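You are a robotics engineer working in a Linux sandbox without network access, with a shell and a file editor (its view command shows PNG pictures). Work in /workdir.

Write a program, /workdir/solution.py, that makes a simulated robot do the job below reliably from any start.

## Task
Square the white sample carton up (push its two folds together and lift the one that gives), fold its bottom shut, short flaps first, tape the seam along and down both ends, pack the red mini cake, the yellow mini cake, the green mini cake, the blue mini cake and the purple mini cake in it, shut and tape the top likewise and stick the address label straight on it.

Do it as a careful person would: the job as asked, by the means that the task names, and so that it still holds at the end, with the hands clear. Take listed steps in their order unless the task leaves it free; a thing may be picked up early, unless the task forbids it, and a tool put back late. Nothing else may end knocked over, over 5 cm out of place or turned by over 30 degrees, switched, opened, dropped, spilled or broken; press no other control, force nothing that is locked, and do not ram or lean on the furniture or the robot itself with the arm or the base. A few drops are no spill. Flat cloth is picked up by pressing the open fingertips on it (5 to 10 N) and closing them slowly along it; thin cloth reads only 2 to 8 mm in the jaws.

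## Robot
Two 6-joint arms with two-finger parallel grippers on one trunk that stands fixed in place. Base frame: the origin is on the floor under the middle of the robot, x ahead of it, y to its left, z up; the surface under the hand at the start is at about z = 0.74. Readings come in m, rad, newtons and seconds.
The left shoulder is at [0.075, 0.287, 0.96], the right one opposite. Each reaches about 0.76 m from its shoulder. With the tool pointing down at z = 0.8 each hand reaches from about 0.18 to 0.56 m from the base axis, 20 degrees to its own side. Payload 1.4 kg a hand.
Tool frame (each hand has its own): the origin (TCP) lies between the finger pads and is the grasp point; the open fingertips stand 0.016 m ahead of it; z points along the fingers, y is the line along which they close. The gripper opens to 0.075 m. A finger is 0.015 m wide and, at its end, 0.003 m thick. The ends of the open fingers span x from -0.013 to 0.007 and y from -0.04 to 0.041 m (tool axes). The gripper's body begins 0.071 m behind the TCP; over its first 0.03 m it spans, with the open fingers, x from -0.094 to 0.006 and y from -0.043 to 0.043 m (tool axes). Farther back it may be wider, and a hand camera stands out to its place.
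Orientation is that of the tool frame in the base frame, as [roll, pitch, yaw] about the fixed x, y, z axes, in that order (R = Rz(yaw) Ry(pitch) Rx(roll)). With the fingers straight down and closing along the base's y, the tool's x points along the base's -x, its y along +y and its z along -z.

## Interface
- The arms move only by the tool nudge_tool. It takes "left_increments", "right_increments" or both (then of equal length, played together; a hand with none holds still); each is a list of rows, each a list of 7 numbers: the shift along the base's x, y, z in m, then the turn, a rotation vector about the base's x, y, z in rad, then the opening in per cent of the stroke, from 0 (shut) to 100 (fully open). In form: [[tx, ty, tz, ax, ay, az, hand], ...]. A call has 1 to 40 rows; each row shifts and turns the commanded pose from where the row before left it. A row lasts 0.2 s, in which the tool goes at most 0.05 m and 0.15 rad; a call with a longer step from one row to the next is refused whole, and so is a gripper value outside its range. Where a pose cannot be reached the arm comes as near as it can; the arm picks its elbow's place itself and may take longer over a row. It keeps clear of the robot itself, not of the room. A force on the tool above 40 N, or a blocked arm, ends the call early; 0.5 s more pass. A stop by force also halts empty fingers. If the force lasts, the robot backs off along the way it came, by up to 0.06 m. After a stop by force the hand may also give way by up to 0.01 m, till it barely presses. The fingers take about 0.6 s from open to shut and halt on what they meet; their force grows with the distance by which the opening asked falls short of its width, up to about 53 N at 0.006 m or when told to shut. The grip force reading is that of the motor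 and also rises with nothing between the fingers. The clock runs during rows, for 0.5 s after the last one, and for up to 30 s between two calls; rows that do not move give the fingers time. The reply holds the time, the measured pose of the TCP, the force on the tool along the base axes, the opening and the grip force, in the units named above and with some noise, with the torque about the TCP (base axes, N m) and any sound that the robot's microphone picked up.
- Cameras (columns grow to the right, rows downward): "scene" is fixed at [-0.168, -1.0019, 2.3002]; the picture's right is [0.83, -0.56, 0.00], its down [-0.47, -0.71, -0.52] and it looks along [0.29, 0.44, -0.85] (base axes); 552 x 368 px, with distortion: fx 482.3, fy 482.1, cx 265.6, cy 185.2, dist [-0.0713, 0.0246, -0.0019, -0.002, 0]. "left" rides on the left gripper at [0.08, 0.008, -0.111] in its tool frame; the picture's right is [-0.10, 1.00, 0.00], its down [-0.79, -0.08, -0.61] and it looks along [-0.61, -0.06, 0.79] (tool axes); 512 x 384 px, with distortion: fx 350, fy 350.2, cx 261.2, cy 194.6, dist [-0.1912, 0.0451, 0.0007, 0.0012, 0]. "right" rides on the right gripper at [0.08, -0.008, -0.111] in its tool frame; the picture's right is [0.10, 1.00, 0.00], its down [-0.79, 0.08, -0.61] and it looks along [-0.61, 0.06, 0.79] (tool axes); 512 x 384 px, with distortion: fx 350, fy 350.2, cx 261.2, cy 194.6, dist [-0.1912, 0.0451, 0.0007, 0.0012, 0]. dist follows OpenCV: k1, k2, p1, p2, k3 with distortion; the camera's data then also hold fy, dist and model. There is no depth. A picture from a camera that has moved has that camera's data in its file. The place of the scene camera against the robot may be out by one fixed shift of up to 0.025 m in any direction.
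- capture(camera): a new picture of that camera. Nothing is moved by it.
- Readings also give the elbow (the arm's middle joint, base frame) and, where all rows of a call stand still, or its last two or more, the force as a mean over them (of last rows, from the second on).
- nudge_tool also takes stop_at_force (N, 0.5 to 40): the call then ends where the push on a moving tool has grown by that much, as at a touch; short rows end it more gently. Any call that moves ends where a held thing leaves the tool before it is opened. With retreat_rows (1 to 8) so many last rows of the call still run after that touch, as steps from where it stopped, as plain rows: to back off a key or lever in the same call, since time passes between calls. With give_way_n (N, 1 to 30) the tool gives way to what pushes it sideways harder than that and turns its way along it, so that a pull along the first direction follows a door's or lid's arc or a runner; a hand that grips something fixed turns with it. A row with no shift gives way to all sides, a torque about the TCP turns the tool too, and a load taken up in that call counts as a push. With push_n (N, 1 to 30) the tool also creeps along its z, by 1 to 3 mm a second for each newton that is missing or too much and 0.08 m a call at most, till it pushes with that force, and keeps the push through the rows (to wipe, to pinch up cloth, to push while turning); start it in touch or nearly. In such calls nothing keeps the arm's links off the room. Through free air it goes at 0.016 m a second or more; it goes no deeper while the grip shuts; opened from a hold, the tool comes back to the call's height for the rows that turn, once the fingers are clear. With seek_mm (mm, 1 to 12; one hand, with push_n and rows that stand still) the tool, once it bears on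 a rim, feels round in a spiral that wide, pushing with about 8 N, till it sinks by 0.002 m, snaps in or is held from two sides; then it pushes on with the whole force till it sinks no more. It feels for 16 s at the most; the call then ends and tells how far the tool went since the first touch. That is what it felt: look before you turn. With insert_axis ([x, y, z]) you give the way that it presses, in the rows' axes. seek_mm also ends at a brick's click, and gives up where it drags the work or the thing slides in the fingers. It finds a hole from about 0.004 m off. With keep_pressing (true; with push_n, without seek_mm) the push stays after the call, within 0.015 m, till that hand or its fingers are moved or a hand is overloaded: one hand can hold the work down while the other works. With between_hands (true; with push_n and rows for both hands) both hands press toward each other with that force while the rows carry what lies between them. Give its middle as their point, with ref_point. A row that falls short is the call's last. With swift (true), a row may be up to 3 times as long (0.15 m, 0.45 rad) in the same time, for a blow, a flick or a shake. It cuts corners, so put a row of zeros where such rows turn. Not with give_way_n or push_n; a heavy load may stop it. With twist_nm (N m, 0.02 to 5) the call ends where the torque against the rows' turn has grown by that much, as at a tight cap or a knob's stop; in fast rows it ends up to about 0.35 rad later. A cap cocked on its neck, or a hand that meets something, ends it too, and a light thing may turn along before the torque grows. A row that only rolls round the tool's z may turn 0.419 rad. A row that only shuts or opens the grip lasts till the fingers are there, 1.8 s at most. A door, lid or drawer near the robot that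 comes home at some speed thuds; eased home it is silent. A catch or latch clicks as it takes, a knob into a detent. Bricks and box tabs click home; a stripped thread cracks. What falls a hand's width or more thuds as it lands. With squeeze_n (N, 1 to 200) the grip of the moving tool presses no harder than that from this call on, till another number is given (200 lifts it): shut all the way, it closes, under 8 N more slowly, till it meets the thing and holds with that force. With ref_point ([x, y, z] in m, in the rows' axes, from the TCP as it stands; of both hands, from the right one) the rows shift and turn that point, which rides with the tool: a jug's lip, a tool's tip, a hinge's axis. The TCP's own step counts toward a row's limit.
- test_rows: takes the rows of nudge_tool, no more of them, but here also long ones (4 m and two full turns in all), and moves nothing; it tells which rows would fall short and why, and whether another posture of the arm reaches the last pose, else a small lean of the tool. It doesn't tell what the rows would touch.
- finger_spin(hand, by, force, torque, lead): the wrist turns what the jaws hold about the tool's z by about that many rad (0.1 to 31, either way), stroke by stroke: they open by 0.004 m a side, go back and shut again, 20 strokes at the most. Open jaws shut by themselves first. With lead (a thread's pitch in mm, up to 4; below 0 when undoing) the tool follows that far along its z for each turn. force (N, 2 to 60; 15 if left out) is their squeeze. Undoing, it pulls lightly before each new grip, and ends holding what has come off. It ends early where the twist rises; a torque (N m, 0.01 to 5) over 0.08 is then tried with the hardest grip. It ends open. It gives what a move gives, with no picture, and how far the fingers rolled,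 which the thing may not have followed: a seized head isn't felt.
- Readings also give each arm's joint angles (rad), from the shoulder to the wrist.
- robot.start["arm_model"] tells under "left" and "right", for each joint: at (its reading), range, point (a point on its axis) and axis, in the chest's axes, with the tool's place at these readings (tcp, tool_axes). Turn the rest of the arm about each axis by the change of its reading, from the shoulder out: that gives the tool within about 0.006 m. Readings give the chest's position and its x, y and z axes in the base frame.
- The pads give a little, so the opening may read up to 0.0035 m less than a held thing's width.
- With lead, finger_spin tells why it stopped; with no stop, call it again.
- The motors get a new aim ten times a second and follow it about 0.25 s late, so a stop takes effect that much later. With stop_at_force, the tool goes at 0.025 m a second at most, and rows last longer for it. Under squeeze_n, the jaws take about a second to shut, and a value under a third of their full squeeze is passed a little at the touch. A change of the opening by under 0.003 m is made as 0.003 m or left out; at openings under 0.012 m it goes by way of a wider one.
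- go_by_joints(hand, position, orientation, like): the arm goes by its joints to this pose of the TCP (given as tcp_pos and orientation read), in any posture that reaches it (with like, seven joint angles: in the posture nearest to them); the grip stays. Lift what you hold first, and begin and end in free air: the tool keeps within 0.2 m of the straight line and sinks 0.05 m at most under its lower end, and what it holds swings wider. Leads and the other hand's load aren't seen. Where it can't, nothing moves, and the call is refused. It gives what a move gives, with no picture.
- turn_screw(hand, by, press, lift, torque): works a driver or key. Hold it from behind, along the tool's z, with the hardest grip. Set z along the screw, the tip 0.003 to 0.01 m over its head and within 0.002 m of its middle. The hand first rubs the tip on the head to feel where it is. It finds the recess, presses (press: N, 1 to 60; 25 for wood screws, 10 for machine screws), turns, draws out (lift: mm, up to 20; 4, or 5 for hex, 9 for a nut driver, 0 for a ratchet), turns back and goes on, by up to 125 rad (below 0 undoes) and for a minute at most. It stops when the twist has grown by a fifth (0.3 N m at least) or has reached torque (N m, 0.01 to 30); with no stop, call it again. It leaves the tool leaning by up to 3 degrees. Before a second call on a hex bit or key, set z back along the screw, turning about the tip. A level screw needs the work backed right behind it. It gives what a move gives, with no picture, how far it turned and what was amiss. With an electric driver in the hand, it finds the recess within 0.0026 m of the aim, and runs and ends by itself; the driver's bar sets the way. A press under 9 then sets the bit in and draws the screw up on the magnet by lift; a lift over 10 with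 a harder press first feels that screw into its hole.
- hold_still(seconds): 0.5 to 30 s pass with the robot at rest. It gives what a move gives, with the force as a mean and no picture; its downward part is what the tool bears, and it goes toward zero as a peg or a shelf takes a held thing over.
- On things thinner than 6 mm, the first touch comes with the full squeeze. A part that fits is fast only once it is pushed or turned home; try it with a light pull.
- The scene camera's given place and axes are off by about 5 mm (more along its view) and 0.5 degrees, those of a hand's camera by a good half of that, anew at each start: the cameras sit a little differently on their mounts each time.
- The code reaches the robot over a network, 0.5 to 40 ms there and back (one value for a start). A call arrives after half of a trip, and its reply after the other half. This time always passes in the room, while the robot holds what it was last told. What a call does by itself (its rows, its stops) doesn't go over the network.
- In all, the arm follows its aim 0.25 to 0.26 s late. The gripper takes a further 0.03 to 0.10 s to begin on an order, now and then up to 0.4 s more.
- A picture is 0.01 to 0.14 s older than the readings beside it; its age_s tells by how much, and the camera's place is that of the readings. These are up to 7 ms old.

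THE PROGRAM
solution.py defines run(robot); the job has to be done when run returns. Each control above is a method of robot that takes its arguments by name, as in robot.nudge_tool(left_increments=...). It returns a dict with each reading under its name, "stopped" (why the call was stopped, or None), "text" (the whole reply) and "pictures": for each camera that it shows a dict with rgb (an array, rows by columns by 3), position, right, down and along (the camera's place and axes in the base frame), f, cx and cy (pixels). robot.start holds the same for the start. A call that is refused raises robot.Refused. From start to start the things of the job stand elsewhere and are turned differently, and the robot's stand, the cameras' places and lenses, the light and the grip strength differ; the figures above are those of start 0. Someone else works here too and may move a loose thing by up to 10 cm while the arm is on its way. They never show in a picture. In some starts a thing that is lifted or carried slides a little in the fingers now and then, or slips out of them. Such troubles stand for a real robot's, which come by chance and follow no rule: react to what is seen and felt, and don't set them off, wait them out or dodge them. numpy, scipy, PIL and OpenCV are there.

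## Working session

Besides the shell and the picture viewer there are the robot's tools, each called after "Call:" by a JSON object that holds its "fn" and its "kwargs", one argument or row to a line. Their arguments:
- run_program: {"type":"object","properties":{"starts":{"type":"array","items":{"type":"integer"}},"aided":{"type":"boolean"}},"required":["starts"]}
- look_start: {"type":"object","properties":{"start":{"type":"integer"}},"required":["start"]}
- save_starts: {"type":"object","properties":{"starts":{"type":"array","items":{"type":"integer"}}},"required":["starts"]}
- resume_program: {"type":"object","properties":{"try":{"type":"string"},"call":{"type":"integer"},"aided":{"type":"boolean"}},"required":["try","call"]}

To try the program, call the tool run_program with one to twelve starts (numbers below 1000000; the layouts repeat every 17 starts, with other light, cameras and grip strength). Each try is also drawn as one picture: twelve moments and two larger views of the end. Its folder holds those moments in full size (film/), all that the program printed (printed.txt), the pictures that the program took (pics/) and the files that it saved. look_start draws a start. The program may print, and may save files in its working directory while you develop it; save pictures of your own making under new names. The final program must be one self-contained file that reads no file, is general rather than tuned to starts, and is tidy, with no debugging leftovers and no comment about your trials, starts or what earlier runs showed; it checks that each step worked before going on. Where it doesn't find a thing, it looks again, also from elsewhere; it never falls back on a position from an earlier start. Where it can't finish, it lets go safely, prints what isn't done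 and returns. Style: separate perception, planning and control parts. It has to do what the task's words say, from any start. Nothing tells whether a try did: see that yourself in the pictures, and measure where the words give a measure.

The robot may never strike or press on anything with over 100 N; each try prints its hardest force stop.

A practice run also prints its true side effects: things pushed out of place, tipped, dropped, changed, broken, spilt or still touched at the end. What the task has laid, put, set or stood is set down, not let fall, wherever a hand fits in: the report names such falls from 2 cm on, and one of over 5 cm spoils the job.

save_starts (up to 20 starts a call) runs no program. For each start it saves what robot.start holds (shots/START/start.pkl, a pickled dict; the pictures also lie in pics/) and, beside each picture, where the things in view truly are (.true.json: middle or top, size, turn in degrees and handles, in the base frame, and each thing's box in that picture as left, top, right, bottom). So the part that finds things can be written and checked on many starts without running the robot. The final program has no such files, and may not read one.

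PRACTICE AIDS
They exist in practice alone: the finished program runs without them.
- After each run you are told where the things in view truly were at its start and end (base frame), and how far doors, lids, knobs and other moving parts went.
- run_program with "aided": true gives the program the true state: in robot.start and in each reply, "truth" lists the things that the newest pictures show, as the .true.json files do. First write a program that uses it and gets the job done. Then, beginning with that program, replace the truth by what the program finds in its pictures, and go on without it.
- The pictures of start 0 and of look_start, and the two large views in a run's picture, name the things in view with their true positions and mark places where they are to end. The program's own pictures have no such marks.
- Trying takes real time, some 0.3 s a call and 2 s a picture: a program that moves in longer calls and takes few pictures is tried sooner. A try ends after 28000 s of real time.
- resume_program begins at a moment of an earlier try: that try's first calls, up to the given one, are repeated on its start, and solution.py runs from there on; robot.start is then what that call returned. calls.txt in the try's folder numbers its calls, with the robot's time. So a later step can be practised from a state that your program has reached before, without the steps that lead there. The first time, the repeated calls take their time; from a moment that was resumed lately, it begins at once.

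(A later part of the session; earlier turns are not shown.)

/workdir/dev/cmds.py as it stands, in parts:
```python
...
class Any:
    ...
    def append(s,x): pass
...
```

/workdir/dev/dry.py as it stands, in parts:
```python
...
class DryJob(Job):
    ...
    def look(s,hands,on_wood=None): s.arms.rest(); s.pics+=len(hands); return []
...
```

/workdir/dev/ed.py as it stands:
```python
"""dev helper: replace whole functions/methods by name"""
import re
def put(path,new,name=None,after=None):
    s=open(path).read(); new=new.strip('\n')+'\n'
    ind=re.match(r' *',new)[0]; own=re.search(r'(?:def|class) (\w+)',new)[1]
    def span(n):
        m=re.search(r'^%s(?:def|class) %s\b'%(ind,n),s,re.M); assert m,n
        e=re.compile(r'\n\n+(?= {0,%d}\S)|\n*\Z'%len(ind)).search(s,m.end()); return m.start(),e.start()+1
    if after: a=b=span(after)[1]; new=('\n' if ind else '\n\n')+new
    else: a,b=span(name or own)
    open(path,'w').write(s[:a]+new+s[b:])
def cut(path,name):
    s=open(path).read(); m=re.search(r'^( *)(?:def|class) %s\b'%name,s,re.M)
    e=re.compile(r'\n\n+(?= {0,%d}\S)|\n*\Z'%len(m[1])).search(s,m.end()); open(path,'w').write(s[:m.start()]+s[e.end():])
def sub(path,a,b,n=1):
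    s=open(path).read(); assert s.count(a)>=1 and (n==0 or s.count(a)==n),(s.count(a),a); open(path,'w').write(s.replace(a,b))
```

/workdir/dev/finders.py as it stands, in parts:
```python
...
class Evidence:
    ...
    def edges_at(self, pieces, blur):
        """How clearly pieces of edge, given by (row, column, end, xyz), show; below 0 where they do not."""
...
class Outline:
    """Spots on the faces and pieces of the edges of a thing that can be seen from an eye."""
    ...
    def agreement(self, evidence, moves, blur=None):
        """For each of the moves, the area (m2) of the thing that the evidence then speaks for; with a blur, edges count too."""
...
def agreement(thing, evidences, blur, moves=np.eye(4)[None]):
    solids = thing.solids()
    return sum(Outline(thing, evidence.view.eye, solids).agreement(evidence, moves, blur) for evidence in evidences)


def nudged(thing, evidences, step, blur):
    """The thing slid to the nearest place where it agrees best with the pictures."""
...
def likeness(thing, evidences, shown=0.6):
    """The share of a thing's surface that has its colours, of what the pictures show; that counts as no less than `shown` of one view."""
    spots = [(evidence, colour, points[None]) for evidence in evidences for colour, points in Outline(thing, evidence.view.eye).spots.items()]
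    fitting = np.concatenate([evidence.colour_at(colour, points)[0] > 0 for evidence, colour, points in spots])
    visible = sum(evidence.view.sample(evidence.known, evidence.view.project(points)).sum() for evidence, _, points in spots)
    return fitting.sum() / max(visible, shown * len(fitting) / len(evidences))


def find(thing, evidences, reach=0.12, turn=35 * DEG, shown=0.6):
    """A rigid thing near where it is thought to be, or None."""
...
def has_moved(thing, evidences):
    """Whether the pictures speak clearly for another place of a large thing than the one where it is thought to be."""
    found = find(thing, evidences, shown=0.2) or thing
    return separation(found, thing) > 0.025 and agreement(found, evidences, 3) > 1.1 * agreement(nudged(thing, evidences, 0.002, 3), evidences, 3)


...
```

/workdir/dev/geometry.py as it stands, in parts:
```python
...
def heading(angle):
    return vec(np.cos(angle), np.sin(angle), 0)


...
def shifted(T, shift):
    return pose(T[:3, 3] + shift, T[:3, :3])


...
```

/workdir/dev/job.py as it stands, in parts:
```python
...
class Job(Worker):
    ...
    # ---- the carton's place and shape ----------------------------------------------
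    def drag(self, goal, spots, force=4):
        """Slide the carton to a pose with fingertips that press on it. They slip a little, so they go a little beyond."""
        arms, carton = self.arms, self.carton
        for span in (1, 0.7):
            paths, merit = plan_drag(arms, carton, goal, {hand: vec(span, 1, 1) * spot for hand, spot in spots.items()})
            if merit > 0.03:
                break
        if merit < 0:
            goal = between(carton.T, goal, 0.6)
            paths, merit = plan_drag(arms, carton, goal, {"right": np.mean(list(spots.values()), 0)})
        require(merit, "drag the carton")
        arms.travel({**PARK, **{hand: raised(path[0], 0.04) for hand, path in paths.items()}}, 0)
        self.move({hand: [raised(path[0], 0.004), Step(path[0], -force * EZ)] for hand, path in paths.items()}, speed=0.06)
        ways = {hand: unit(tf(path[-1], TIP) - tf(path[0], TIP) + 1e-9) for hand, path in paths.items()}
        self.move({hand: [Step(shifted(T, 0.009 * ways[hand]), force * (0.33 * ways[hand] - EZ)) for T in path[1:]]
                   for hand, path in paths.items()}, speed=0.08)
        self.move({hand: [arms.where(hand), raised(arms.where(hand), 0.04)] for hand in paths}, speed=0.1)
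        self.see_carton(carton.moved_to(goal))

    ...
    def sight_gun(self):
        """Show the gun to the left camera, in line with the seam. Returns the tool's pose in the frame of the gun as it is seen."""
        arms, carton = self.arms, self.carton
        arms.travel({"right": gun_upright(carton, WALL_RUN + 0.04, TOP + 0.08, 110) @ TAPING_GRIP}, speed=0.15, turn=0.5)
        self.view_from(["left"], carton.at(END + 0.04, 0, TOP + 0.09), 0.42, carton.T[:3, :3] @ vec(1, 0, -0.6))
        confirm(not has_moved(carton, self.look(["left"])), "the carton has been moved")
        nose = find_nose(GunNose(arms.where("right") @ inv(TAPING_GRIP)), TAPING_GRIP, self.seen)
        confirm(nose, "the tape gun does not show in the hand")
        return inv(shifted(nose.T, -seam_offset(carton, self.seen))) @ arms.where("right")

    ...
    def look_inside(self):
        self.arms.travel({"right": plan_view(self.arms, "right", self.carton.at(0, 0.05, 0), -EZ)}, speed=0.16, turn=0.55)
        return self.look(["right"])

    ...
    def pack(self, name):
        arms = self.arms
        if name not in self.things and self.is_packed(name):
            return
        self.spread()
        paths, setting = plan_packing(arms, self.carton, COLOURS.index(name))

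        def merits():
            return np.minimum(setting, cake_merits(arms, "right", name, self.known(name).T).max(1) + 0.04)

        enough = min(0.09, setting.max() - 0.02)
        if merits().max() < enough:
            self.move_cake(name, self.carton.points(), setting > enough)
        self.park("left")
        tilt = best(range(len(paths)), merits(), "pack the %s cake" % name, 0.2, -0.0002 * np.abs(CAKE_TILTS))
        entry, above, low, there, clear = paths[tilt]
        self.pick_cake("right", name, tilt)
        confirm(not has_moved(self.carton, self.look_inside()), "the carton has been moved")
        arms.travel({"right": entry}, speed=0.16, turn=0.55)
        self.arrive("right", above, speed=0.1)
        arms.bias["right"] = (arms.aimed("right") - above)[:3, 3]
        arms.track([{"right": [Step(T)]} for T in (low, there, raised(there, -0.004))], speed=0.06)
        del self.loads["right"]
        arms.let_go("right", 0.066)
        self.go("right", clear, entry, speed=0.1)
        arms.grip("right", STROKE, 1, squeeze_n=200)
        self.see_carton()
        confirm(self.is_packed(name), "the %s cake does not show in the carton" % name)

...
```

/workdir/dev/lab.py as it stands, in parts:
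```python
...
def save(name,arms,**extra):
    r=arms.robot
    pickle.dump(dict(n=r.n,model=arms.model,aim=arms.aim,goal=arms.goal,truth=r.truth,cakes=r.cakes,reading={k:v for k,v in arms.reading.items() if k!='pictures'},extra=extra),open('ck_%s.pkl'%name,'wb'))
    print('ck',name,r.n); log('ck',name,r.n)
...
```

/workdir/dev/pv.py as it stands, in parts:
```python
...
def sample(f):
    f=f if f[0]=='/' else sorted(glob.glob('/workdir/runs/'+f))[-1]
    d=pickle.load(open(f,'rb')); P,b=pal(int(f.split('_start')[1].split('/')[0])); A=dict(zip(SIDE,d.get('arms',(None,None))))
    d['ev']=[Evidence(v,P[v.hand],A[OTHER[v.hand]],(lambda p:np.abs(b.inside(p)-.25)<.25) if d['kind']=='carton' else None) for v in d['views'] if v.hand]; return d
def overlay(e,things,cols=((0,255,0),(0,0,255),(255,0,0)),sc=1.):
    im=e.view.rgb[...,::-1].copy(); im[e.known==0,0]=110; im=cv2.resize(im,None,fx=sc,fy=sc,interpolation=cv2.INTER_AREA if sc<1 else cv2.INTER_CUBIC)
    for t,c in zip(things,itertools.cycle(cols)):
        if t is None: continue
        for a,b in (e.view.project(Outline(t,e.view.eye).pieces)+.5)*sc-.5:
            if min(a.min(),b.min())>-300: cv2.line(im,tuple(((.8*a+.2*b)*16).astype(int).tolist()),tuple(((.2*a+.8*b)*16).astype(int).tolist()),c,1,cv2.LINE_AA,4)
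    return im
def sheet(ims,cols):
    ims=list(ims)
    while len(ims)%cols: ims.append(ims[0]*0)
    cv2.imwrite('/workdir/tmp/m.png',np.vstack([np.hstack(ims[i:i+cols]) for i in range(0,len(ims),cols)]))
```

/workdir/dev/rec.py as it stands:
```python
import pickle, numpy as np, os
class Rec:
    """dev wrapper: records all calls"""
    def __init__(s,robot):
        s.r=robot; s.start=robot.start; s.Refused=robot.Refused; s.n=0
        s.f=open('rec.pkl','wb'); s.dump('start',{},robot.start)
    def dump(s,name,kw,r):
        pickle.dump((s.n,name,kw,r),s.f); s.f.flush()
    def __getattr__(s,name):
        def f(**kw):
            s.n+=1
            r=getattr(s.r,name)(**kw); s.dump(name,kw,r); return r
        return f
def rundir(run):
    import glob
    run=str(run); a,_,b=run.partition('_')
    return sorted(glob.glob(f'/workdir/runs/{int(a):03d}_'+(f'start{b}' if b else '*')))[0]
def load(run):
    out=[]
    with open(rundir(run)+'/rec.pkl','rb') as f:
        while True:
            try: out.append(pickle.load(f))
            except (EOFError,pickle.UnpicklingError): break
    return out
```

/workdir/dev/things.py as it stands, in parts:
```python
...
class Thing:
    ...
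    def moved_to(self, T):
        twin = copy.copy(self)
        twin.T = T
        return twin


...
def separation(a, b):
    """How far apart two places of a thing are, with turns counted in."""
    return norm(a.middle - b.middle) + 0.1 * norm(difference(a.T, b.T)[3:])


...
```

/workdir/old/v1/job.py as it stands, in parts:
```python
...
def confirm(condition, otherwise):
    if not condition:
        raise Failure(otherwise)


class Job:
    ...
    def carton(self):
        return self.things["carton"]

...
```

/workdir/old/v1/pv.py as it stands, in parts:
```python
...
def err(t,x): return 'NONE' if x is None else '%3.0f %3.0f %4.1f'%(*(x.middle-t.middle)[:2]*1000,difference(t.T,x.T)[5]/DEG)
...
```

```bash
cd /workdir/dev; cat finders.py; cat pv.py
```

```text
from things import *


# =====================================================================================
# Perception: finding the things
# =====================================================================================
COLOURS = ("red", "yellow", "green", "blue", "purple")
HUES = {"red": (0, 14, 0.5), "brown": (30, 9, 0.56), "yellow": (47, 9, 0.56), "green": (100, 32, 0.3),
        "blue": (225, 18, 0.52), "purple": (302, 26, 0.33), "wood": (35, 14, 0.18)}
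WOOD = vec(0.96, 0.85, 0.72)
SOUGHT = {"gun": Gun.lying_at((0, 0), 0), "carton": lying_carton((0, 0), -PI / 2, FLAT), "feeder": Feeder(on_table((0, 0), 0, Feeder.HEIGHT)),
          **{colour: Cake(on_table((0, 0)), colour) for colour in COLOURS}}


class Palette:
    """What white looks like to a hand's camera, and which of its pixels the open gripper covers."""

    def __init__(self, views):
        grid = plane_grid(on_table((0, 0)), (0.3, 0.7), (-0.8, 0.4), 0.01)
        rgb = np.concatenate([view.sample(view.rgb, view.project(grid)).reshape(-1, 3) for view in views]) + 1.0
        r, g, b = np.log(rgb).T
        self.white = np.median(rgb[(rgb[:, 0] > 100) & (np.abs(r - b - 0.32) < 0.17) & (2 * g > r + b)], 0) / WOOD
        value = np.sort([(view.rgb / self.white).max(2) for view in views], 0)
        dark = cv2.morphologyEx(((value[-2] < 0.5) & (value[-4] < 0.4)).astype(np.uint8), cv2.MORPH_CLOSE, np.ones((15, 15)))
        self.gripper = cv2.dilate(dark, np.ones((9, 9))) > 0


class Evidence:
    """What the pixels of a view say about colours and edges. Dark pixels on the spheres (of the other arm) say nothing."""

    def __init__(self, view, palette, spheres=None, on_wood=None):
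        self.view, self.maps = view, {}
        self.rgb = cv2.GaussianBlur((view.rgb / palette.white).astype(np.float32), (0, 0), 0.7)
        height, width = self.rgb.shape[:2]
        pixels = np.mgrid[1.5:height:4, 1.5:width:4][::-1].transpose(1, 2, 0)
        rays = view.rays(pixels.reshape(-1, 2))
        rays /= np.linalg.norm(rays, axis=1)[:, None]

        def as_image(values):
            return cv2.resize(values.reshape(pixels.shape[:2]).astype(np.float32), (width, height))

        hidden = palette.gripper
        if spheres is not None:
            centres, radii = spheres[0][0] - view.eye, spheres[1] + 0.008
            behind = (rays @ centres.T > np.sqrt(np.maximum((centres ** 2).sum(1) - radii ** 2, 0))).any(1)
            hidden = hidden | (cv2.dilate(as_image(behind) * (self.rgb.max(2) < 0.5), np.ones((9, 9))) > 0)
        self.known = np.pad(~hidden[3:-3, 3:-3], 3).astype(np.float32)
        ground = view.eye + rays * ((TABLE_Z - view.eye[2]) / np.minimum(rays[:, 2:], -1e-6))
        self.on_wood = 1.0 if on_wood is None else as_image(on_wood(ground))

    def colour(self, name):
        """An image that is 1 where the view speaks for this colour and -1 where it speaks against it."""
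        if name not in self.maps:
            hue, saturation, value = cv2.split(cv2.cvtColor(self.rgb, cv2.COLOR_RGB2HSV))
            if name == "white":
                pale = saturation < 0.18
                verdict = np.where(pale, 0.15 + 0.85 * self.on_wood, np.minimum(self.colour("brown"), 0)) * (value > 0.28)
            elif name == "black":
                verdict = np.where((value < 0.45) & (saturation * value < 0.15), 1, -1)
            else:
                middle, spread, least = HUES[name]
                verdict = np.where((np.abs(wrap(hue - middle, 360)) < spread) & (saturation > least) & (saturation * value > 0.07), 1, -1)
            self.maps[name] = (verdict * self.known).astype(np.float32)
        return self.maps[name]

    def shades(self, blur):
        """Brightness, warmth and greenness, blurred."""
        if blur not in self.maps:
            mixture = np.array([[0.3, 0.4, 0.3], [1.5, 0, -1.5], [-0.75, 1.5, -0.75]], np.float32)
            self.maps[blur] = cv2.GaussianBlur(cv2.transform(np.log(self.rgb + 0.08), mixture), (0, 0), blur)
        return self.maps[blur]

    def colour_at(self, name, points):
        """The verdicts on a colour at points given by (row, column, xyz)."""
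        return self.view.sample(self.colour(name), self.view.project(points))

    def edges_at(self, pieces, blur):
        """How clearly pieces of edge, given by (row, column, end, xyz), show; below 0 where they do not."""
        ends = self.view.project(pieces).astype(np.float32)
        first, along = ends[:, :, 0], ends[:, :, 1] - ends[:, :, 0]
        across = along[..., ::-1] * np.float32([1, -1]) * (blur / (np.linalg.norm(along, axis=-1, keepdims=True) + 1e-6))
        spots = [first + part * along for part in (0.15, 0.5, 0.85)]
        steps = np.array([self.view.sample(self.shades(blur), uv + across) - self.view.sample(self.shades(blur), uv - across) for uv in spots])
        contrast = np.maximum(np.linalg.norm(steps.mean(0), axis=-1) - 0.7 * np.sqrt(steps.var(0).sum(-1)), 0)
        return (contrast / (contrast + 0.12) - 0.2) * self.view.sample(self.known, spots[0]) * self.view.sample(self.known, spots[2])


class Outline:
    """Spots on the faces and pieces of the edges of a thing that can be seen from an eye."""
    EDGE_WIDTH = 0.04

    def __init__(self, thing, eye, solids=None, count=26):
        solids = solids or thing.solids()
        step = 2 * thing.SIZE / count
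        screen = pose(thing.middle, frame(thing.middle - eye, x=(0.31, 0.53, 0.17)))
        rays = plane_grid(screen, (-thing.SIZE, thing.SIZE), (-thing.SIZE, thing.SIZE), step).reshape(-1, 3) - eye
        pieces = np.concatenate([solid.edges() for solid in solids])
        reach = np.array([solid.hit(eye, np.r_[rays, pieces.mean(1) - eye]) for solid in solids])
        nearest, colours = reach.min(0), np.array([solid.colour for solid in solids])[reach[:, :len(rays)].argmin(0)]
        self.pieces, nearest = pieces[nearest[len(rays):] > 0.998], nearest[:len(rays)]
        self.spots = {colour: eye + rays[chosen] * nearest[chosen, None] for colour in set(colours)
                      for chosen in [(colours == colour) & np.isfinite(nearest)] if chosen.any()}
        self.area = step ** 2
        ends = (self.pieces - eye) @ screen[:3, :3]
        ends = ends[..., :2] / ends[..., 2:]
        length = np.linalg.norm(ends[:, 1] - ends[:, 0], axis=1) + 1e-9
        along, offset = (ends[:, 1] - ends[:, 0]) / length[:, None], ends.mean(1)[:, None] - ends.mean(1)
        overlap = ((along @ along.T) ** 8 * np.exp(-((offset * along[:, ::-1] * (1, -1)).sum(2) / 0.012) ** 2)
                   * np.maximum(1 - np.abs((offset * along).sum(2)) / length, 0))
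        self.edge_areas = self.EDGE_WIDTH * np.minimum(length * norm(thing.middle - eye), 0.04) / np.maximum(overlap.sum(1), 1)

    def agreement(self, evidence, moves, blur=None):
        """For each of the moves, the area (m2) of the thing that the evidence then speaks for; with a blur, edges count too."""
        def after(points):
            return (points.reshape(-1, 3) @ moves[:, :3, :3].transpose(0, 2, 1) + moves[:, None, :3, 3]).reshape(len(moves), *points.shape)

        total = self.area * sum(evidence.colour_at(colour, after(spots)).sum(1) for colour, spots in self.spots.items())
        if blur and len(self.pieces):
            total = total + evidence.edges_at(after(self.pieces), blur) @ self.edge_areas
        return total


def slides(about, xs, ys, angles):
    """All moves along the table by these shifts and turns."""
    x, y, angle = (values.ravel() for values in np.meshgrid(xs, ys, angles))
    moves = np.tile(np.eye(4), (len(x), 1, 1))
    moves[:, :3, :3] = turns(2, angle)
    moves[:, :3, 3] = about - moves[:, :3, :3] @ about + np.c_[x, y, 0 * x]
    return moves


def around(reach, step):
    return np.arange(-round(reach / step), round(reach / step) + 1) * step


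def agreement(thing, evidences, blur, moves=np.eye(4)[None]):
    solids = thing.solids()
    return sum(Outline(thing, evidence.view.eye, solids).agreement(evidence, moves, blur) for evidence in evidences)


def nudged(thing, evidences, step, blur):
    """The thing slid to the nearest place where it agrees best with the pictures."""
    for _ in range(3):
        steps = around(2 * step, step)
        moves = slides(thing.middle, steps, steps, steps / (0.6 * thing.SIZE) if thing.TURN else [0])
        last, thing = thing, thing.moved_to(moves[agreement(thing, evidences, blur, moves).argmax()] @ thing.T)
        if separation(last, thing) < 1.9 * step:
            break
    return thing


def rough_places(thing, evidences, reach, turn, count, eye=None, free=None):
    """The likeliest distinct places of a thing, by colours alone, within a reach (x, y) and a turn of where it is thought to be."""
    step = 0.008 + 0.04 * thing.SIZE
    moves = slides(thing.middle, around(reach[0], step), around(reach[1], step), around(turn, step / (0.6 * thing.SIZE)))
    if free:
        moves = moves[free((moves @ np.r_[thing.middle, 1])[:, :3])]
    scores = np.zeros(len(moves))
    for evidence in evidences:
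        outline = Outline(thing, evidence.view.eye if eye is None else eye, count=18)
        shown = np.flatnonzero(evidence.view.shows(evidence.view.project((moves @ np.r_[thing.middle, 1])[:, :3]), -80))
        for chosen in np.array_split(shown, len(shown) // 2000 + 1) if len(shown) else ():
            scores[chosen] += outline.agreement(evidence, moves[chosen])
    marks, places = np.concatenate([moves @ np.r_[thing.middle + 0.5 * thing.SIZE * side * EX, 1] for side in (-1, 1)], 1), []
    for _ in range(count):
        places.append(thing.moved_to(moves[scores.argmax()] @ thing.T))
        scores[np.linalg.norm(marks - marks[scores.argmax()], axis=1) < 3 * step] = -9
    return places


def likeness(thing, evidences, shown=0.6):
    """The share of a thing's surface that has its colours, of what the pictures show; that counts as no less than `shown` of one view."""
    spots = [(evidence, colour, points[None]) for evidence in evidences for colour, points in Outline(thing, evidence.view.eye).spots.items()]
    fitting = np.concatenate([evidence.colour_at(colour, points)[0] > 0 for evidence, colour, points in spots])
    visible = sum(evidence.view.sample(evidence.known, evidence.view.project(points)).sum() for evidence, _, points in spots)
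    return fitting.sum() / max(visible, shown * len(fitting) / len(evidences))


def find(thing, evidences, reach=0.12, turn=35 * DEG, shown=0.6):
    """A rigid thing near where it is thought to be, or None."""
    found = rough_places(thing, evidences, (reach, reach), min(turn, thing.TURN), 2)
    for step, blur in ((0.004, 3), (0.001, 1.2)):
        found = [nudged(thing, evidences, step, blur) for thing in found]
    thing = max(found, key=lambda thing: agreement(thing, evidences, 1.2))
    return thing if likeness(thing, evidences, shown) > 0.6 else None


def find_nose(nose, grip, evidences):
    """The nose of the gun in the hand, or None. Between the fingers the gun may lean about their closing line, and slide."""
    for reach, step, blur in ((0.03, 0.003, 3), (0.004, 0.001, 1.2)):
        plane = nose.T @ pose(grip[:3, 3], rx(PI / 2))
        moves = plane @ slides(vec(0, 0, 0), around(reach, step), [0], around(reach, step) / grip[0, 3]) @ inv(plane)
        nose = nose.moved_to(moves[agreement(nose, evidences, blur, moves).argmax()] @ nose.T)
    return nose if likeness(nose, evidences, 0.3) > 0.6 else None


def seam_offset(carton, evidences):
    """How far to the side of its known place the right end of the seam shows, which is the camera's own error."""
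    seen = nudged(nudged(carton, evidences, 0.002, 2), evidences, 0.001, 1.3)
    return np.clip(tf(inv(carton.T), seen.at(END, 0, 0))[1], -0.006, 0.006) * carton.T[:3, 1]


def reshaped(carton, expected, evidences, reach, turn, step, blur):
    """The carton with the shear and the flap angles, within a reach of its own, that agree best with the pictures."""
    def worth(variant):
        surprise = sum(abs(variant.flaps[key] - expected.flaps[key]) for key in variant.flaps) + abs(variant.shear - expected.shear)
        return agreement(variant, evidences, blur) - 0.002 * surprise

    if carton.shut:
        return nudged(carton.closed(), evidences, step, blur)
    shears = np.unique(np.minimum(carton.shear + around(reach / 2.5, turn / 1.5), FLAT))
    carton = max((nudged(carton.sheared(shear), evidences, step, blur) for shear in shears), key=worth)
    for key in () if carton.shear > 60 * DEG else LONG_FLAPS + SHORT_FLAPS:
        angles = np.unique(np.clip(carton.flaps[key] + around(reach, turn), -60 * DEG, (80 if key in LONG_FLAPS else 104) * DEG))
        carton = max((carton.folded({key: angle}) for angle in angles), key=worth)
    return nudged(carton, evidences, step, blur)


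def find_carton(guesses, evidences):
    """The carton, starting from guesses of its state; the first is the likeliest."""
    results = []
    for guess in guesses:
        found = [nudged(carton, evidences, 0.006, 4) for carton in [guess] + rough_places(guess, evidences, (0.13, 0.13), 35 * DEG, 2)]
        carton = max(found, key=lambda carton: agreement(carton, evidences, 4))
        for reach, turn, step, blur in ((48, 8, 0.004, 3), (32, 4, 0.002, 2), (4, 2, 0.001, 1.3)):
            carton = reshaped(carton, guess, evidences, reach * DEG, turn * DEG, step, blur)
        results.append(carton)
    return max(results, key=lambda carton: agreement(carton, evidences, 1.3) + 0.005 * (carton is results[0])
               + 0.05 * carton.shut * taped_share(carton, evidences, -0.115, 0.115))


def find_border(evidences, T, reach, turn, half_length, inner, outer):
    """The frame, near T, of a straight border on the table with one colour (name, sign) behind it and another before it."""
    moves = T @ slides(vec(0, 0, 0), around(reach[0], 0.005), around(reach[1], 0.02), around(turn, 0.004 / half_length))
    band = np.array([(x, y, 0, 1) for x in (0.003, 0.012, 0.03) for y in np.linspace(-half_length, half_length, 14)])
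    scores = 0
    for (colour, sign), side in ((inner, 1), (outer, -1)):
        points = ((band * (side, 1, 1, 1)) @ moves.transpose(0, 2, 1))[..., :3]
        scores = scores + sign * np.tanh(sum(evidence.colour_at(colour, points) for evidence in evidences) / 2).sum(1)
    return moves[scores.argmax()]


def showing(evidences, point):
    return [evidence for evidence in evidences if evidence.view.shows(evidence.view.project(point), -30)]


def has_left(thing, evidence):
    """Whether bare wood shows where a thing is thought to be."""
    spots = Outline(thing, evidence.view.eye).spots
    return np.concatenate([(evidence.colour_at("wood", points[None]) > 0) & (evidence.colour_at(colour, points[None]) < 0)
                           for colour, points in spots.items()], 1).mean() > 0.6


def has_moved(thing, evidences):
    """Whether the pictures speak clearly for another place of a large thing than the one where it is thought to be."""
    found = find(thing, evidences, shown=0.2) or thing
    return separation(found, thing) > 0.025 and agreement(found, evidences, 3) > 1.1 * agreement(nudged(thing, evidences, 0.002, 3), evidences, 3)


def find_moved(things, evidences):
    """Those of the named things that have left their places and show elsewhere."""
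    moved_things = {}
    for name, thing in things.items():
        views = [evidence for evidence in evidences if has_left(thing, evidence)]
        found = find(thing, views, shown=0.8) if views else None
        if found and separation(found, thing) > 0.02:
            moved_things[name] = found
    return moved_things


def stays(thing, evidences):
    """Whether what little the pictures show of a thing is where it is thought to be."""
    return likeness(thing, evidences, 0.05) > 0.6


def find_anywhere(thing, evidences, bench, others):
    """A rigid thing anywhere on the bench beside the other things, from views of the whole table, or None."""
    def free(points):
        return np.all([np.abs(bench.inside(points) - 0.3) < 0.3] + [block.distance(points) > 0.018 for other in others for block in other.blocks()], 0)

    thing = thing.moved_to(shifted(thing.T, np.r_[vec(0.48, -0.2) - thing.middle[:2], 0]))
    places = rough_places(thing, evidences, (0.32, 0.68), thing.TURN, 3 if thing.TURN else 6, thing.middle + 2 * EZ, free)
    found = [find(place, showing(evidences, place.middle), 0.02, 10 * DEG) for place in places if showing(evidences, place.middle)]
    return max((thing for thing in found if thing and free(thing.middle)),
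               key=lambda thing: agreement(thing, showing(evidences, thing.middle), 1.2), default=None)


def find_things(evidences):
    """Whatever views of the whole table show of the things as they are laid out for the job."""
    bench = Bench(find_border(evidences, on_table((0.28, -0.2)), (0.2, 0), 16 * DEG, 0.55, ("wood", 1), ("wood", -1)))
    board = Board(find_border(evidences, bench.T @ pose((0.52, 0, 0)), (0.08, 0.22), 12 * DEG, 0.2, ("white", 1), ("wood", 1)))
    things = {"bench": bench, "board": board}
    for name, thing in SOUGHT.items():
        thing = find_anywhere(thing, evidences, bench, things.values())
        if thing:
            things[name] = thing
    return things


def share(colour, evidences, T, x_range, y_range):
    """The share of a rectangle in the xy plane of T that has the colour, in the view from its z side that shows most of that.
    Up to half of the rectangle may be hidden."""
    grid = plane_grid(T, x_range, y_range, 0.003)
    return max([(evidence.colour_at(colour, grid) > 0).mean() / max(evidence.view.sample(evidence.known, evidence.view.project(grid)).mean(), 0.5)
                for evidence in evidences if unit(evidence.view.eye - T[:3, 3]) @ T[:3, 2] > 0.2], default=0)


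def holds(carton, colour, evidences):
    """Whether the top of a cake shows inside the open carton."""
    return share(colour, evidences, carton.T @ pose((FLOOR + 0.035) * EZ), (-0.115, 0.115), (-0.08, 0.08)) > 0.015


def taped_share(carton, evidences, first, last):
    """The share of the seam between two places along it on which tape shows."""
    return share("brown", evidences, carton.T @ pose(TOP * EZ), (first, last), (-0.007, 0.008))


def taped_depth(carton, evidences, side):
    """How far the tape reaches down an end wall."""
    wall = carton.T @ pose((side * END, 0, TOP), frame(side * EX, x=-EZ))
    depths = np.arange(0.015, 0.05, 0.003)
    return next((depth for depth in depths if share("brown", evidences, wall, (depth, depth + 0.001), (-0.05, 0.05)) < 0.25), depths[-1])
"""perception evaluation helpers"""
from drive import *
import finders as F
def surveys(): return sorted(glob.glob('/workdir/runs/067*/see_052*'))+sorted(glob.glob('/workdir/runs/045*/see_052*'))
@functools.lru_cache(None)
def pal(start):
    d=pickle.load(open(sorted(glob.glob('/workdir/runs/*_start%d/see_0*_things.pkl'%start))[-1],'rb'))
    return {h:Palette([v for v in d['views'] if v.hand==h]) for h in SIDE},d['true']['bench']
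def sample(f):
    f=f if f[0]=='/' else sorted(glob.glob('/workdir/runs/'+f))[-1]
    d=pickle.load(open(f,'rb')); P,b=pal(int(f.split('_start')[1].split('/')[0])); A=dict(zip(SIDE,d.get('arms',(None,None))))
    d['ev']=[Evidence(v,P[v.hand],A[OTHER[v.hand]],(lambda p:np.abs(b.inside(p)-.25)<.25) if d['kind']=='carton' else None) for v in d['views'] if v.hand]; return d
def overlay(e,things,cols=((0,255,0),(0,0,255),(255,0,0)),sc=1.):
    im=e.view.rgb[...,::-1].copy(); im[e.known==0,0]=110; im=cv2.resize(im,None,fx=sc,fy=sc,interpolation=cv2.INTER_AREA if sc<1 else cv2.INTER_CUBIC)
    for t,c in zip(things,itertools.cycle(cols)):
        if t is None: continue
        for a,b in (e.view.project(Outline(t,e.view.eye).pieces)+.5)*sc-.5:
            if min(a.min(),b.min())>-300: cv2.line(im,tuple(((.8*a+.2*b)*16).astype(int).tolist()),tuple(((.2*a+.8*b)*16).astype(int).tolist()),c,1,cv2.LINE_AA,4)
    return im
def sheet(ims,cols):
    ims=list(ims)
    while len(ims)%cols: ims.append(ims[0]*0)
    cv2.imwrite('/workdir/tmp/m.png',np.vstack([np.hstack(ims[i:i+cols]) for i in range(0,len(ims),cols)]))
```

```bash
cd /workdir/dev; export OMP_NUM_THREADS=1 OPENBLAS_NUM_THREADS=1; cat > /tmp/x.py <<'E'
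from pv import *
ims=[]
for f in sorted(glob.glob('/workdir/runs/08[357]*/see_*_sight.pkl')):
    d=sample(f); c=d['things']['carton']; ev=d['ev']; x=find(c,ev,shown=.2) or c; n=nudged(c,ev,.002,3)
    a,b=agreement(x,ev,3)[0],agreement(n,ev,3)[0]
    if separation(x,c)>.025 or '304' in f: print(f[14:-10],err(c,x),'%.4f %.4f'%(a,b),'like %.2f %.2f'%(likeness(x,ev,.2),likeness(n,ev,.2)),'true',d['true'] and err(c,d['true']))
    if any(k in f for k in ('289/see_319','295/see_249','297/see_265','304/see_252')): ims.append(overlay(ev[0],[c,x]))
sheet(ims,2)
E
./py /tmp/x.py
```

```text
083_start209/see_278 133 -103 28.3 0.0372 0.0366 like 0.75 0.86 true -3 -0 0.7
083_start222/see_235 54 -64 5.7 0.0326 0.0417 like 0.76 0.84 true -1 1 0.0
085_start256/see_254 52 -72 3.1 0.0349 0.0409 like 0.76 0.80 true -2 -1 0.4
085_start257/see_832 16 -23 -0.0 0.0324 0.0389 like 0.90 0.98 true -0 1 -0.4
085_start260/see_274 120 -98 30.9 0.0347 0.0406 like 0.73 0.85 true -4 1 0.2
085_start260/see_634 19 -29 -0.8 0.0389 0.0483 like 0.80 0.87 true -3 -1 -0.1
085_start271/see_275 113 -96 23.7 0.0276 0.0485 like 0.72 0.93 true 1 -2 0.4
085_start271/see_675 89 -76 26.7 0.0267 0.0443 like 0.73 0.87 true -1 0 -0.4
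085_start271/see_729 18 -32 -0.8 0.0298 0.0356 like 0.89 0.98 true -1 1 -0.4
087_start289/see_319 108 -126 4.6 0.0478 0.0393 like 0.88 0.86 true 2 -3 0.6
087_start289/see_353 142 -104 39.7 0.0531 0.0436 like 0.87 0.92 true 4 -3 -0.1
087_start289/see_388 113 -117 12.6 0.0476 0.0402 like 0.83 0.89 true 2 -2 0.3
087_start289/see_424 123 -124 9.2 0.0468 0.0413 like 0.86 0.88 true 3 -4 0.3
087_start289/see_458 116 -116 15.3 0.0489 0.0437 like 0.87 0.91 true 3 -2 -0.1
087_start292/see_251 101 -75 16.8 0.0313 0.0427 like 0.78 0.87 true 4 1 -0.0
087_start292/see_615 119 -115 18.3 0.0133 0.0297 like 0.68 0.90 true 2 2 -0.5
087_start295/see_249 139 -116 28.3 0.0453 0.0394 like 0.79 0.84 true 3 -0 0.3
087_start295/see_285 89 -39 35.5 0.0405 0.0506 like 0.87 0.90 true 2 1 -0.0
087_start296/see_236 128 -101 25.6 0.0325 0.0410 like 0.73 0.86 true 2 0 0.1
087_start296/see_633 34 -48 -2.3 0.0318 0.0440 like 0.73 0.87 true -1 2 -1.0
087_start297/see_265 137 -112 29.4 0.0501 0.0370 like 0.86 0.83 true -0 -0 -0.0
087_start297/see_299 129 -107 27.5 0.0525 0.0446 like 0.86 0.89 true -0 1 -0.4
087_start297/see_334 126 -101 29.0 0.0480 0.0482 like 0.84 0.92 true 0 -0 -0.3
087_start297/see_692 113 -103 19.9 0.0359 0.0449 like 0.78 0.82 true -3 -1 -0.4
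087_start298/see_250 131 -78 42.0 0.0419 0.0376 like 0.86 0.85 true 2 2 0.4
087_start298/see_286 90 -85 16.4 0.0400 0.0460 like 0.80 0.90 true 3 -0 0.0
087_start300/see_274 138 -110 25.2 0.0446 0.0368 like 0.84 0.82 true 3 -0 0.6
087_start300/see_311 93 -67 25.2 0.0398 0.0454 like 0.83 0.90 true 3 -0 0.2
087_start302/see_263 18 -29 -0.0 0.0356 0.0515 like 0.81 0.90 true 3 -0 0.3
087_start304/see_252 108 -4 28.3 0.0335 0.0382 like 0.86 0.86 true 2 -0 -0.0
087_start304/see_589 1 -2 -0.8 0.0531 0.0529 like 0.89 0.87 true 2 -2 -0.4
```

View /workdir/tmp/m.png

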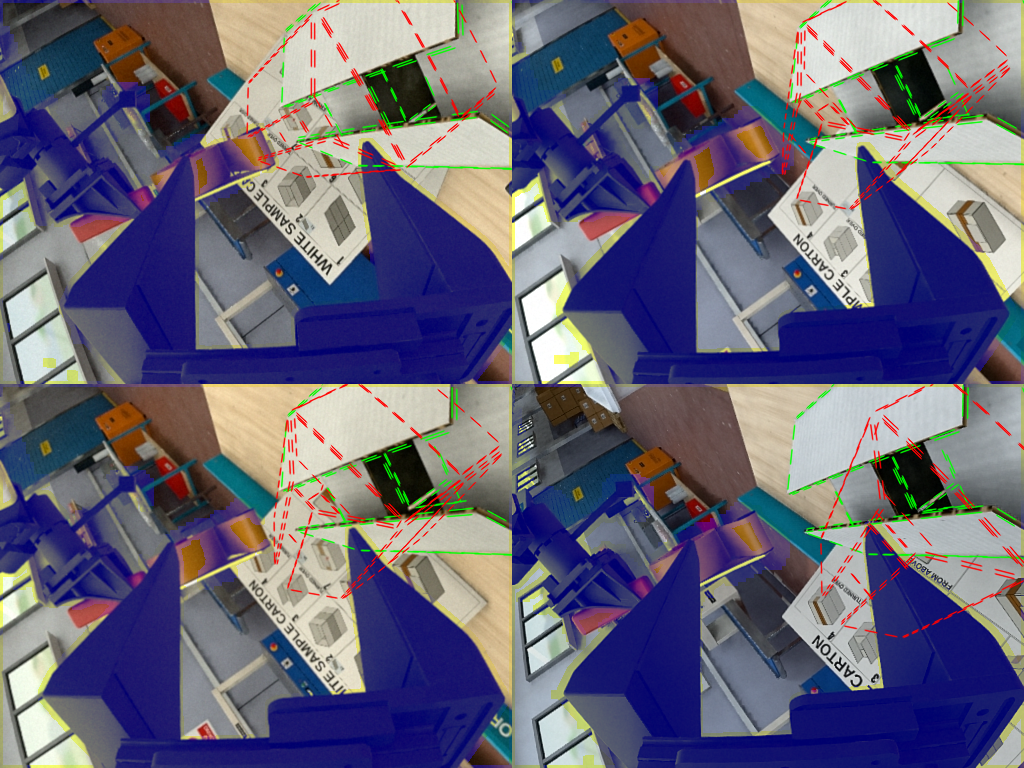

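```bash
cd /workdir/dev; export OMP_NUM_THREADS=1 OPENBLAS_NUM_THREADS=1; cat > /tmp/x.py <<'E'
from pv import *
rng=np.random.default_rng(0)
def fit(thing,evs,blur=2):
    tot=w=0
    for e in evs:
        o=Outline(thing,e.view.eye); s=e.edges_at(o.pieces[None],blur)[0]; tot+=s@o.edge_areas; w+=(s!=0)@o.edge_areas
    return tot/max(w,.02),w
kind=sys.argv[1]; A=[];B=[]
fs=sorted(glob.glob('/workdir/runs/08[357]*/see_*_%s.pkl'%kind))
for f in fs[::1 if kind=='sight' else 2]:
    d=sample(f); c=d['things']['carton']; ev=d['ev']
    def test(c):
        x=find(c,ev,shown=.2) or c; n=nudged(c,ev,.002,3)
        return separation(x,c),fit(n,ev)[0],fit(x,ev)[0],agreement(x,ev,3)[0]/max(1e-3,agreement(n,ev,3)[0]),fit(n,ev)[1]
    A.append(test(c))
    for r in (.03,.07):
        B.append((r,*test(c.moved_to(shifted(c.T,r*heading(rng.uniform(0,7)))))))
A,B=np.array(A),np.array(B); np.save('/tmp/%s_A.npy'%kind,A); np.save('/tmp/%s_B.npy'%kind,B)
q=lambda v:np.percentile(v,[0,5,25,50,75,95,100]).round(2)
print(kind,len(A),'known fit',q(A[:,1]),'w',q(A[:,4])); far=A[:,0]>.025; print(' false cand fit',far.any() and q(A[far,2]),'diff',far.any() and q(A[far,2]-A[far,1]))
for r in (.03,.07):
    b=B[B[:,0]==r]; print(' moved',r,'known fit',q(b[:,2]),'found fit',q(b[:,3]),'old detects',((b[:,1]>.025)&(b[:,4]>1.1)).mean().round(2),'new',((b[:,1]>.025)&(b[:,3]>b[:,2]+.05)).mean().round(2))
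E
(./py /tmp/x.py sight & ./py /tmp/x.py inside; wait)
```

```text
sight 44 known fit [0.22 0.26 0.32 0.39 0.43 0.45 0.48] w [0.02 0.03 0.04 0.04 0.05 0.05 0.05]
 false cand fit [-0.08 -0.07 -0.04 -0.02  0.02  0.11  0.18] diff [-0.5  -0.47 -0.42 -0.35 -0.3  -0.24 -0.21]
 moved 0.03 known fit [-0.12 -0.09 -0.06  0.02  0.17  0.26  0.34] found fit [-0.07 -0.06 -0.01  0.07  0.43  0.46  0.48] old detects 0.89 new 0.57
 moved 0.07 known fit [-0.16 -0.13 -0.07 -0.01  0.04  0.17  0.23] found fit [-0.09 -0.07 -0.02  0.05  0.39  0.46  0.48] old detects 0.95 new 0.55
inside 40 known fit [0.16 0.17 0.21 0.22 0.24 0.29 0.29] w [0.1  0.1  0.11 0.11 0.11 0.12 0.12]
 false cand fit [-0.06 -0.06  0.    0.02  0.04  0.07  0.08] diff [-0.27 -0.26 -0.25 -0.2  -0.17 -0.16 -0.16]
 moved 0.03 known fit [-0.05 -0.03  0.01  0.06  0.07  0.13  0.14] found fit [-0.04 -0.01  0.14  0.23  0.25  0.29  0.31] old detects 0.8 new 0.8
 moved 0.07 known fit [-0.05 -0.04 -0.01  0.    0.02  0.07  0.08] found fit [-0.08 -0.07  0.04  0.22  0.25  0.29  0.32] old detects 0.8 new 0.7
```

```bash
cd /workdir/dev; export OMP_NUM_THREADS=1 OPENBLAS_NUM_THREADS=1; cat > /tmp/x.py <<'E'
from ed import *
put('/workdir/dev/finders.py','''def edge_fit(thing, evidences):
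    """How clearly, on average, the edges of a thing show at about the place where it is thought to be; near 0 if it is not there."""
    thing, total, shown = nudged(thing, evidences, 0.002, 3), 0, 0
    for evidence in evidences:
        outline = Outline(thing, evidence.view.eye)
        clearness = evidence.edges_at(outline.pieces[None], 2)[0]
        total, shown = total + clearness @ outline.edge_areas, shown + (clearness != 0) @ outline.edge_areas
    return total / max(shown, 0.02)
''',name='has_moved')
J='/workdir/dev/job.py'
sub(J,'confirm(not has_moved(carton, self.look(["left"])), "the carton has been moved")','self.still_in_place(self.look(["left"]))',1)
sub(J,'confirm(not has_moved(self.carton, self.look_inside()), "the carton has been moved")','self.still_in_place(self.look_inside())',1)
sub(J,'''    def drag(self, goal, spots, force=4):''','''    def still_in_place(self, evidences):
        """A quick check by a view that shows only a part of the carton."""
        confirm(edge_fit(self.carton, evidences) > 0.11 - 0.03 * self.retry, "the carton has been moved")

    def drag(self, goal, spots, force=4):''',1)
E
./py /tmp/x.py; grep -n "has_moved" *.py; cat > /tmp/x.py <<'E'
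from drive import *
from rec import load, rundir
last=None
for n,name,kw,r in load('87_293'):
    g=[t for t in r.get('truth',[]) if t['name']=='red tape gun']
    if n>=244 and g:
        s=(g[0]['centre'],g[0]['yaw'],g[0].get('tilt'),g[0].get('handles'))
        if s!=last: print(n,name,s,r.get('right_grip_width'),r.get('right_grip_force'),r.get('right_tcp_pos'),r.get('time'))
        last=s
E
./py /tmp/x.py; ls /workdir/runs/087_start293/pics/*scene*png; cat things.py | sed -n '/^class Gun/,/^class GunNose/p'
```

```text
dry.py:40:    W.find=lambda t,*a,**k:t; W.likeness=W.stays=J.share=lambda *a:1; W.find_moved=lambda *a:{}; J.holds=lambda *a:True; J.has_moved=lambda *a:False; J.seam_offset=lambda *a:0*EX; J.find_nose=lambda n,g,e: n.moved_to(n.T@pose(g[:3,3]+job.noise*job.rnd.normal(0,.006)*EX,ry((1+job.noise*job.rnd.normal(0,3))*DEG))@pose(-g[:3,3]))
244 nudge_tool ([0.483, -0.677, 0.769], 11.0, 0, [[0.395, -0.712, 0.769]]) 0.0747 0.0 [0.4326, -0.7136, 0.8474] 437.7
252 nudge_tool ([0.482, -0.676, 0.807], 11.0, 1, [[0.394, -0.711, 0.807]]) 0.0218 59.2 [0.432, -0.7145, 0.8117] 446.1
253 nudge_tool ([0.598, -0.428, 1.131], 122.0, 90, [[0.606, -0.442, 1.225]]) 0.0218 58.5 [0.5981, -0.4265, 1.1907] 453.3
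262 capture ([0.701, -0.571, 0.789], 123.0, 90, [[0.752, -0.649, 0.772]]) None None None None
/workdir/runs/087_start293/pics/000_scene.png
/workdir/runs/087_start293/pics/300_scene.png
/workdir/runs/087_start293/pics/354_scene.png
/workdir/runs/087_start293/pics/403_scene.png
/workdir/runs/087_start293/pics/452_scene.png
/workdir/runs/087_start293/pics/501_scene.png
/workdir/runs/087_start293/pics/549_scene.png
class Gun(Thing):
    """The tape gun's frame lies in its roller, x from the handle to the roller, y toward the roll and z along the roller."""
    MASS, CENTRE, MIDDLE = 0.42, vec(-0.125, 0.045, 0), vec(-0.1415, 0.0505, 0)
    AXLE, ROLLER, HALF_WIDTH, SIZE, THICKNESS = vec(-0.1045, 0.059, 0), 0.012, 0.029, 0.16, 0.012
    BALLS = np.vstack([balls((0, 0, -0.015), (0, 0, 0.015), 0.015, 2), balls((-0.03, 0.012, 0), (-0.055, 0.015, 0), 0.027, 2),
                       [np.r_[vec(-0.1045, 0.059, 0) + 0.031 * heading(a), 0.029] for a in np.arange(8) * PI / 4],
                       balls((-0.15, 0.005, -0.011), (-0.15, 0.09, -0.011), 0.018, 3), balls((-0.17, 0.032, 0), (-0.283, 0.032, 0), 0.017, 5)])

    @classmethod
    def lying_at(cls, place, yaw):
        return cls(on_table(place, yaw, cls.HALF_WIDTH) @ pose(-cls.MIDDLE))

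    def points(self):
        return tf(self.T, [(x, y, z) for z in (-0.025, 0.025) for x, y in (
            (0.012, 0), (-0.02, 0.04), (-0.06, -0.005), (-0.06, 0.09), (-0.1045, 0.113), (-0.15, 0.095), (-0.15, 0), (-0.22, 0.032), (-0.295, 0.032))])

    def blocks(self):
        return [Block(self.T, (-0.158, -0.05), (0.0, 0.113), (-0.029, 0.029)), Block(self.T, (-0.06, 0.012), (-0.012, 0.04), (-0.029, 0.029)),
                Block(self.T, (-0.295, -0.15), (0.021, 0.043), (-0.029, 0.017))]

    def solids(self):
        axle = self.T @ pose(self.AXLE)
        return [Block(self.T, (-0.293, -0.166), (0.023, 0.043), (-0.016, 0.016), "red"),
                Drum(axle, 0.036, (0.02, 0.0235), "red"), Drum(axle, 0.054, (-0.025, 0.023), "brown")]


class GunNose(Gun):
```

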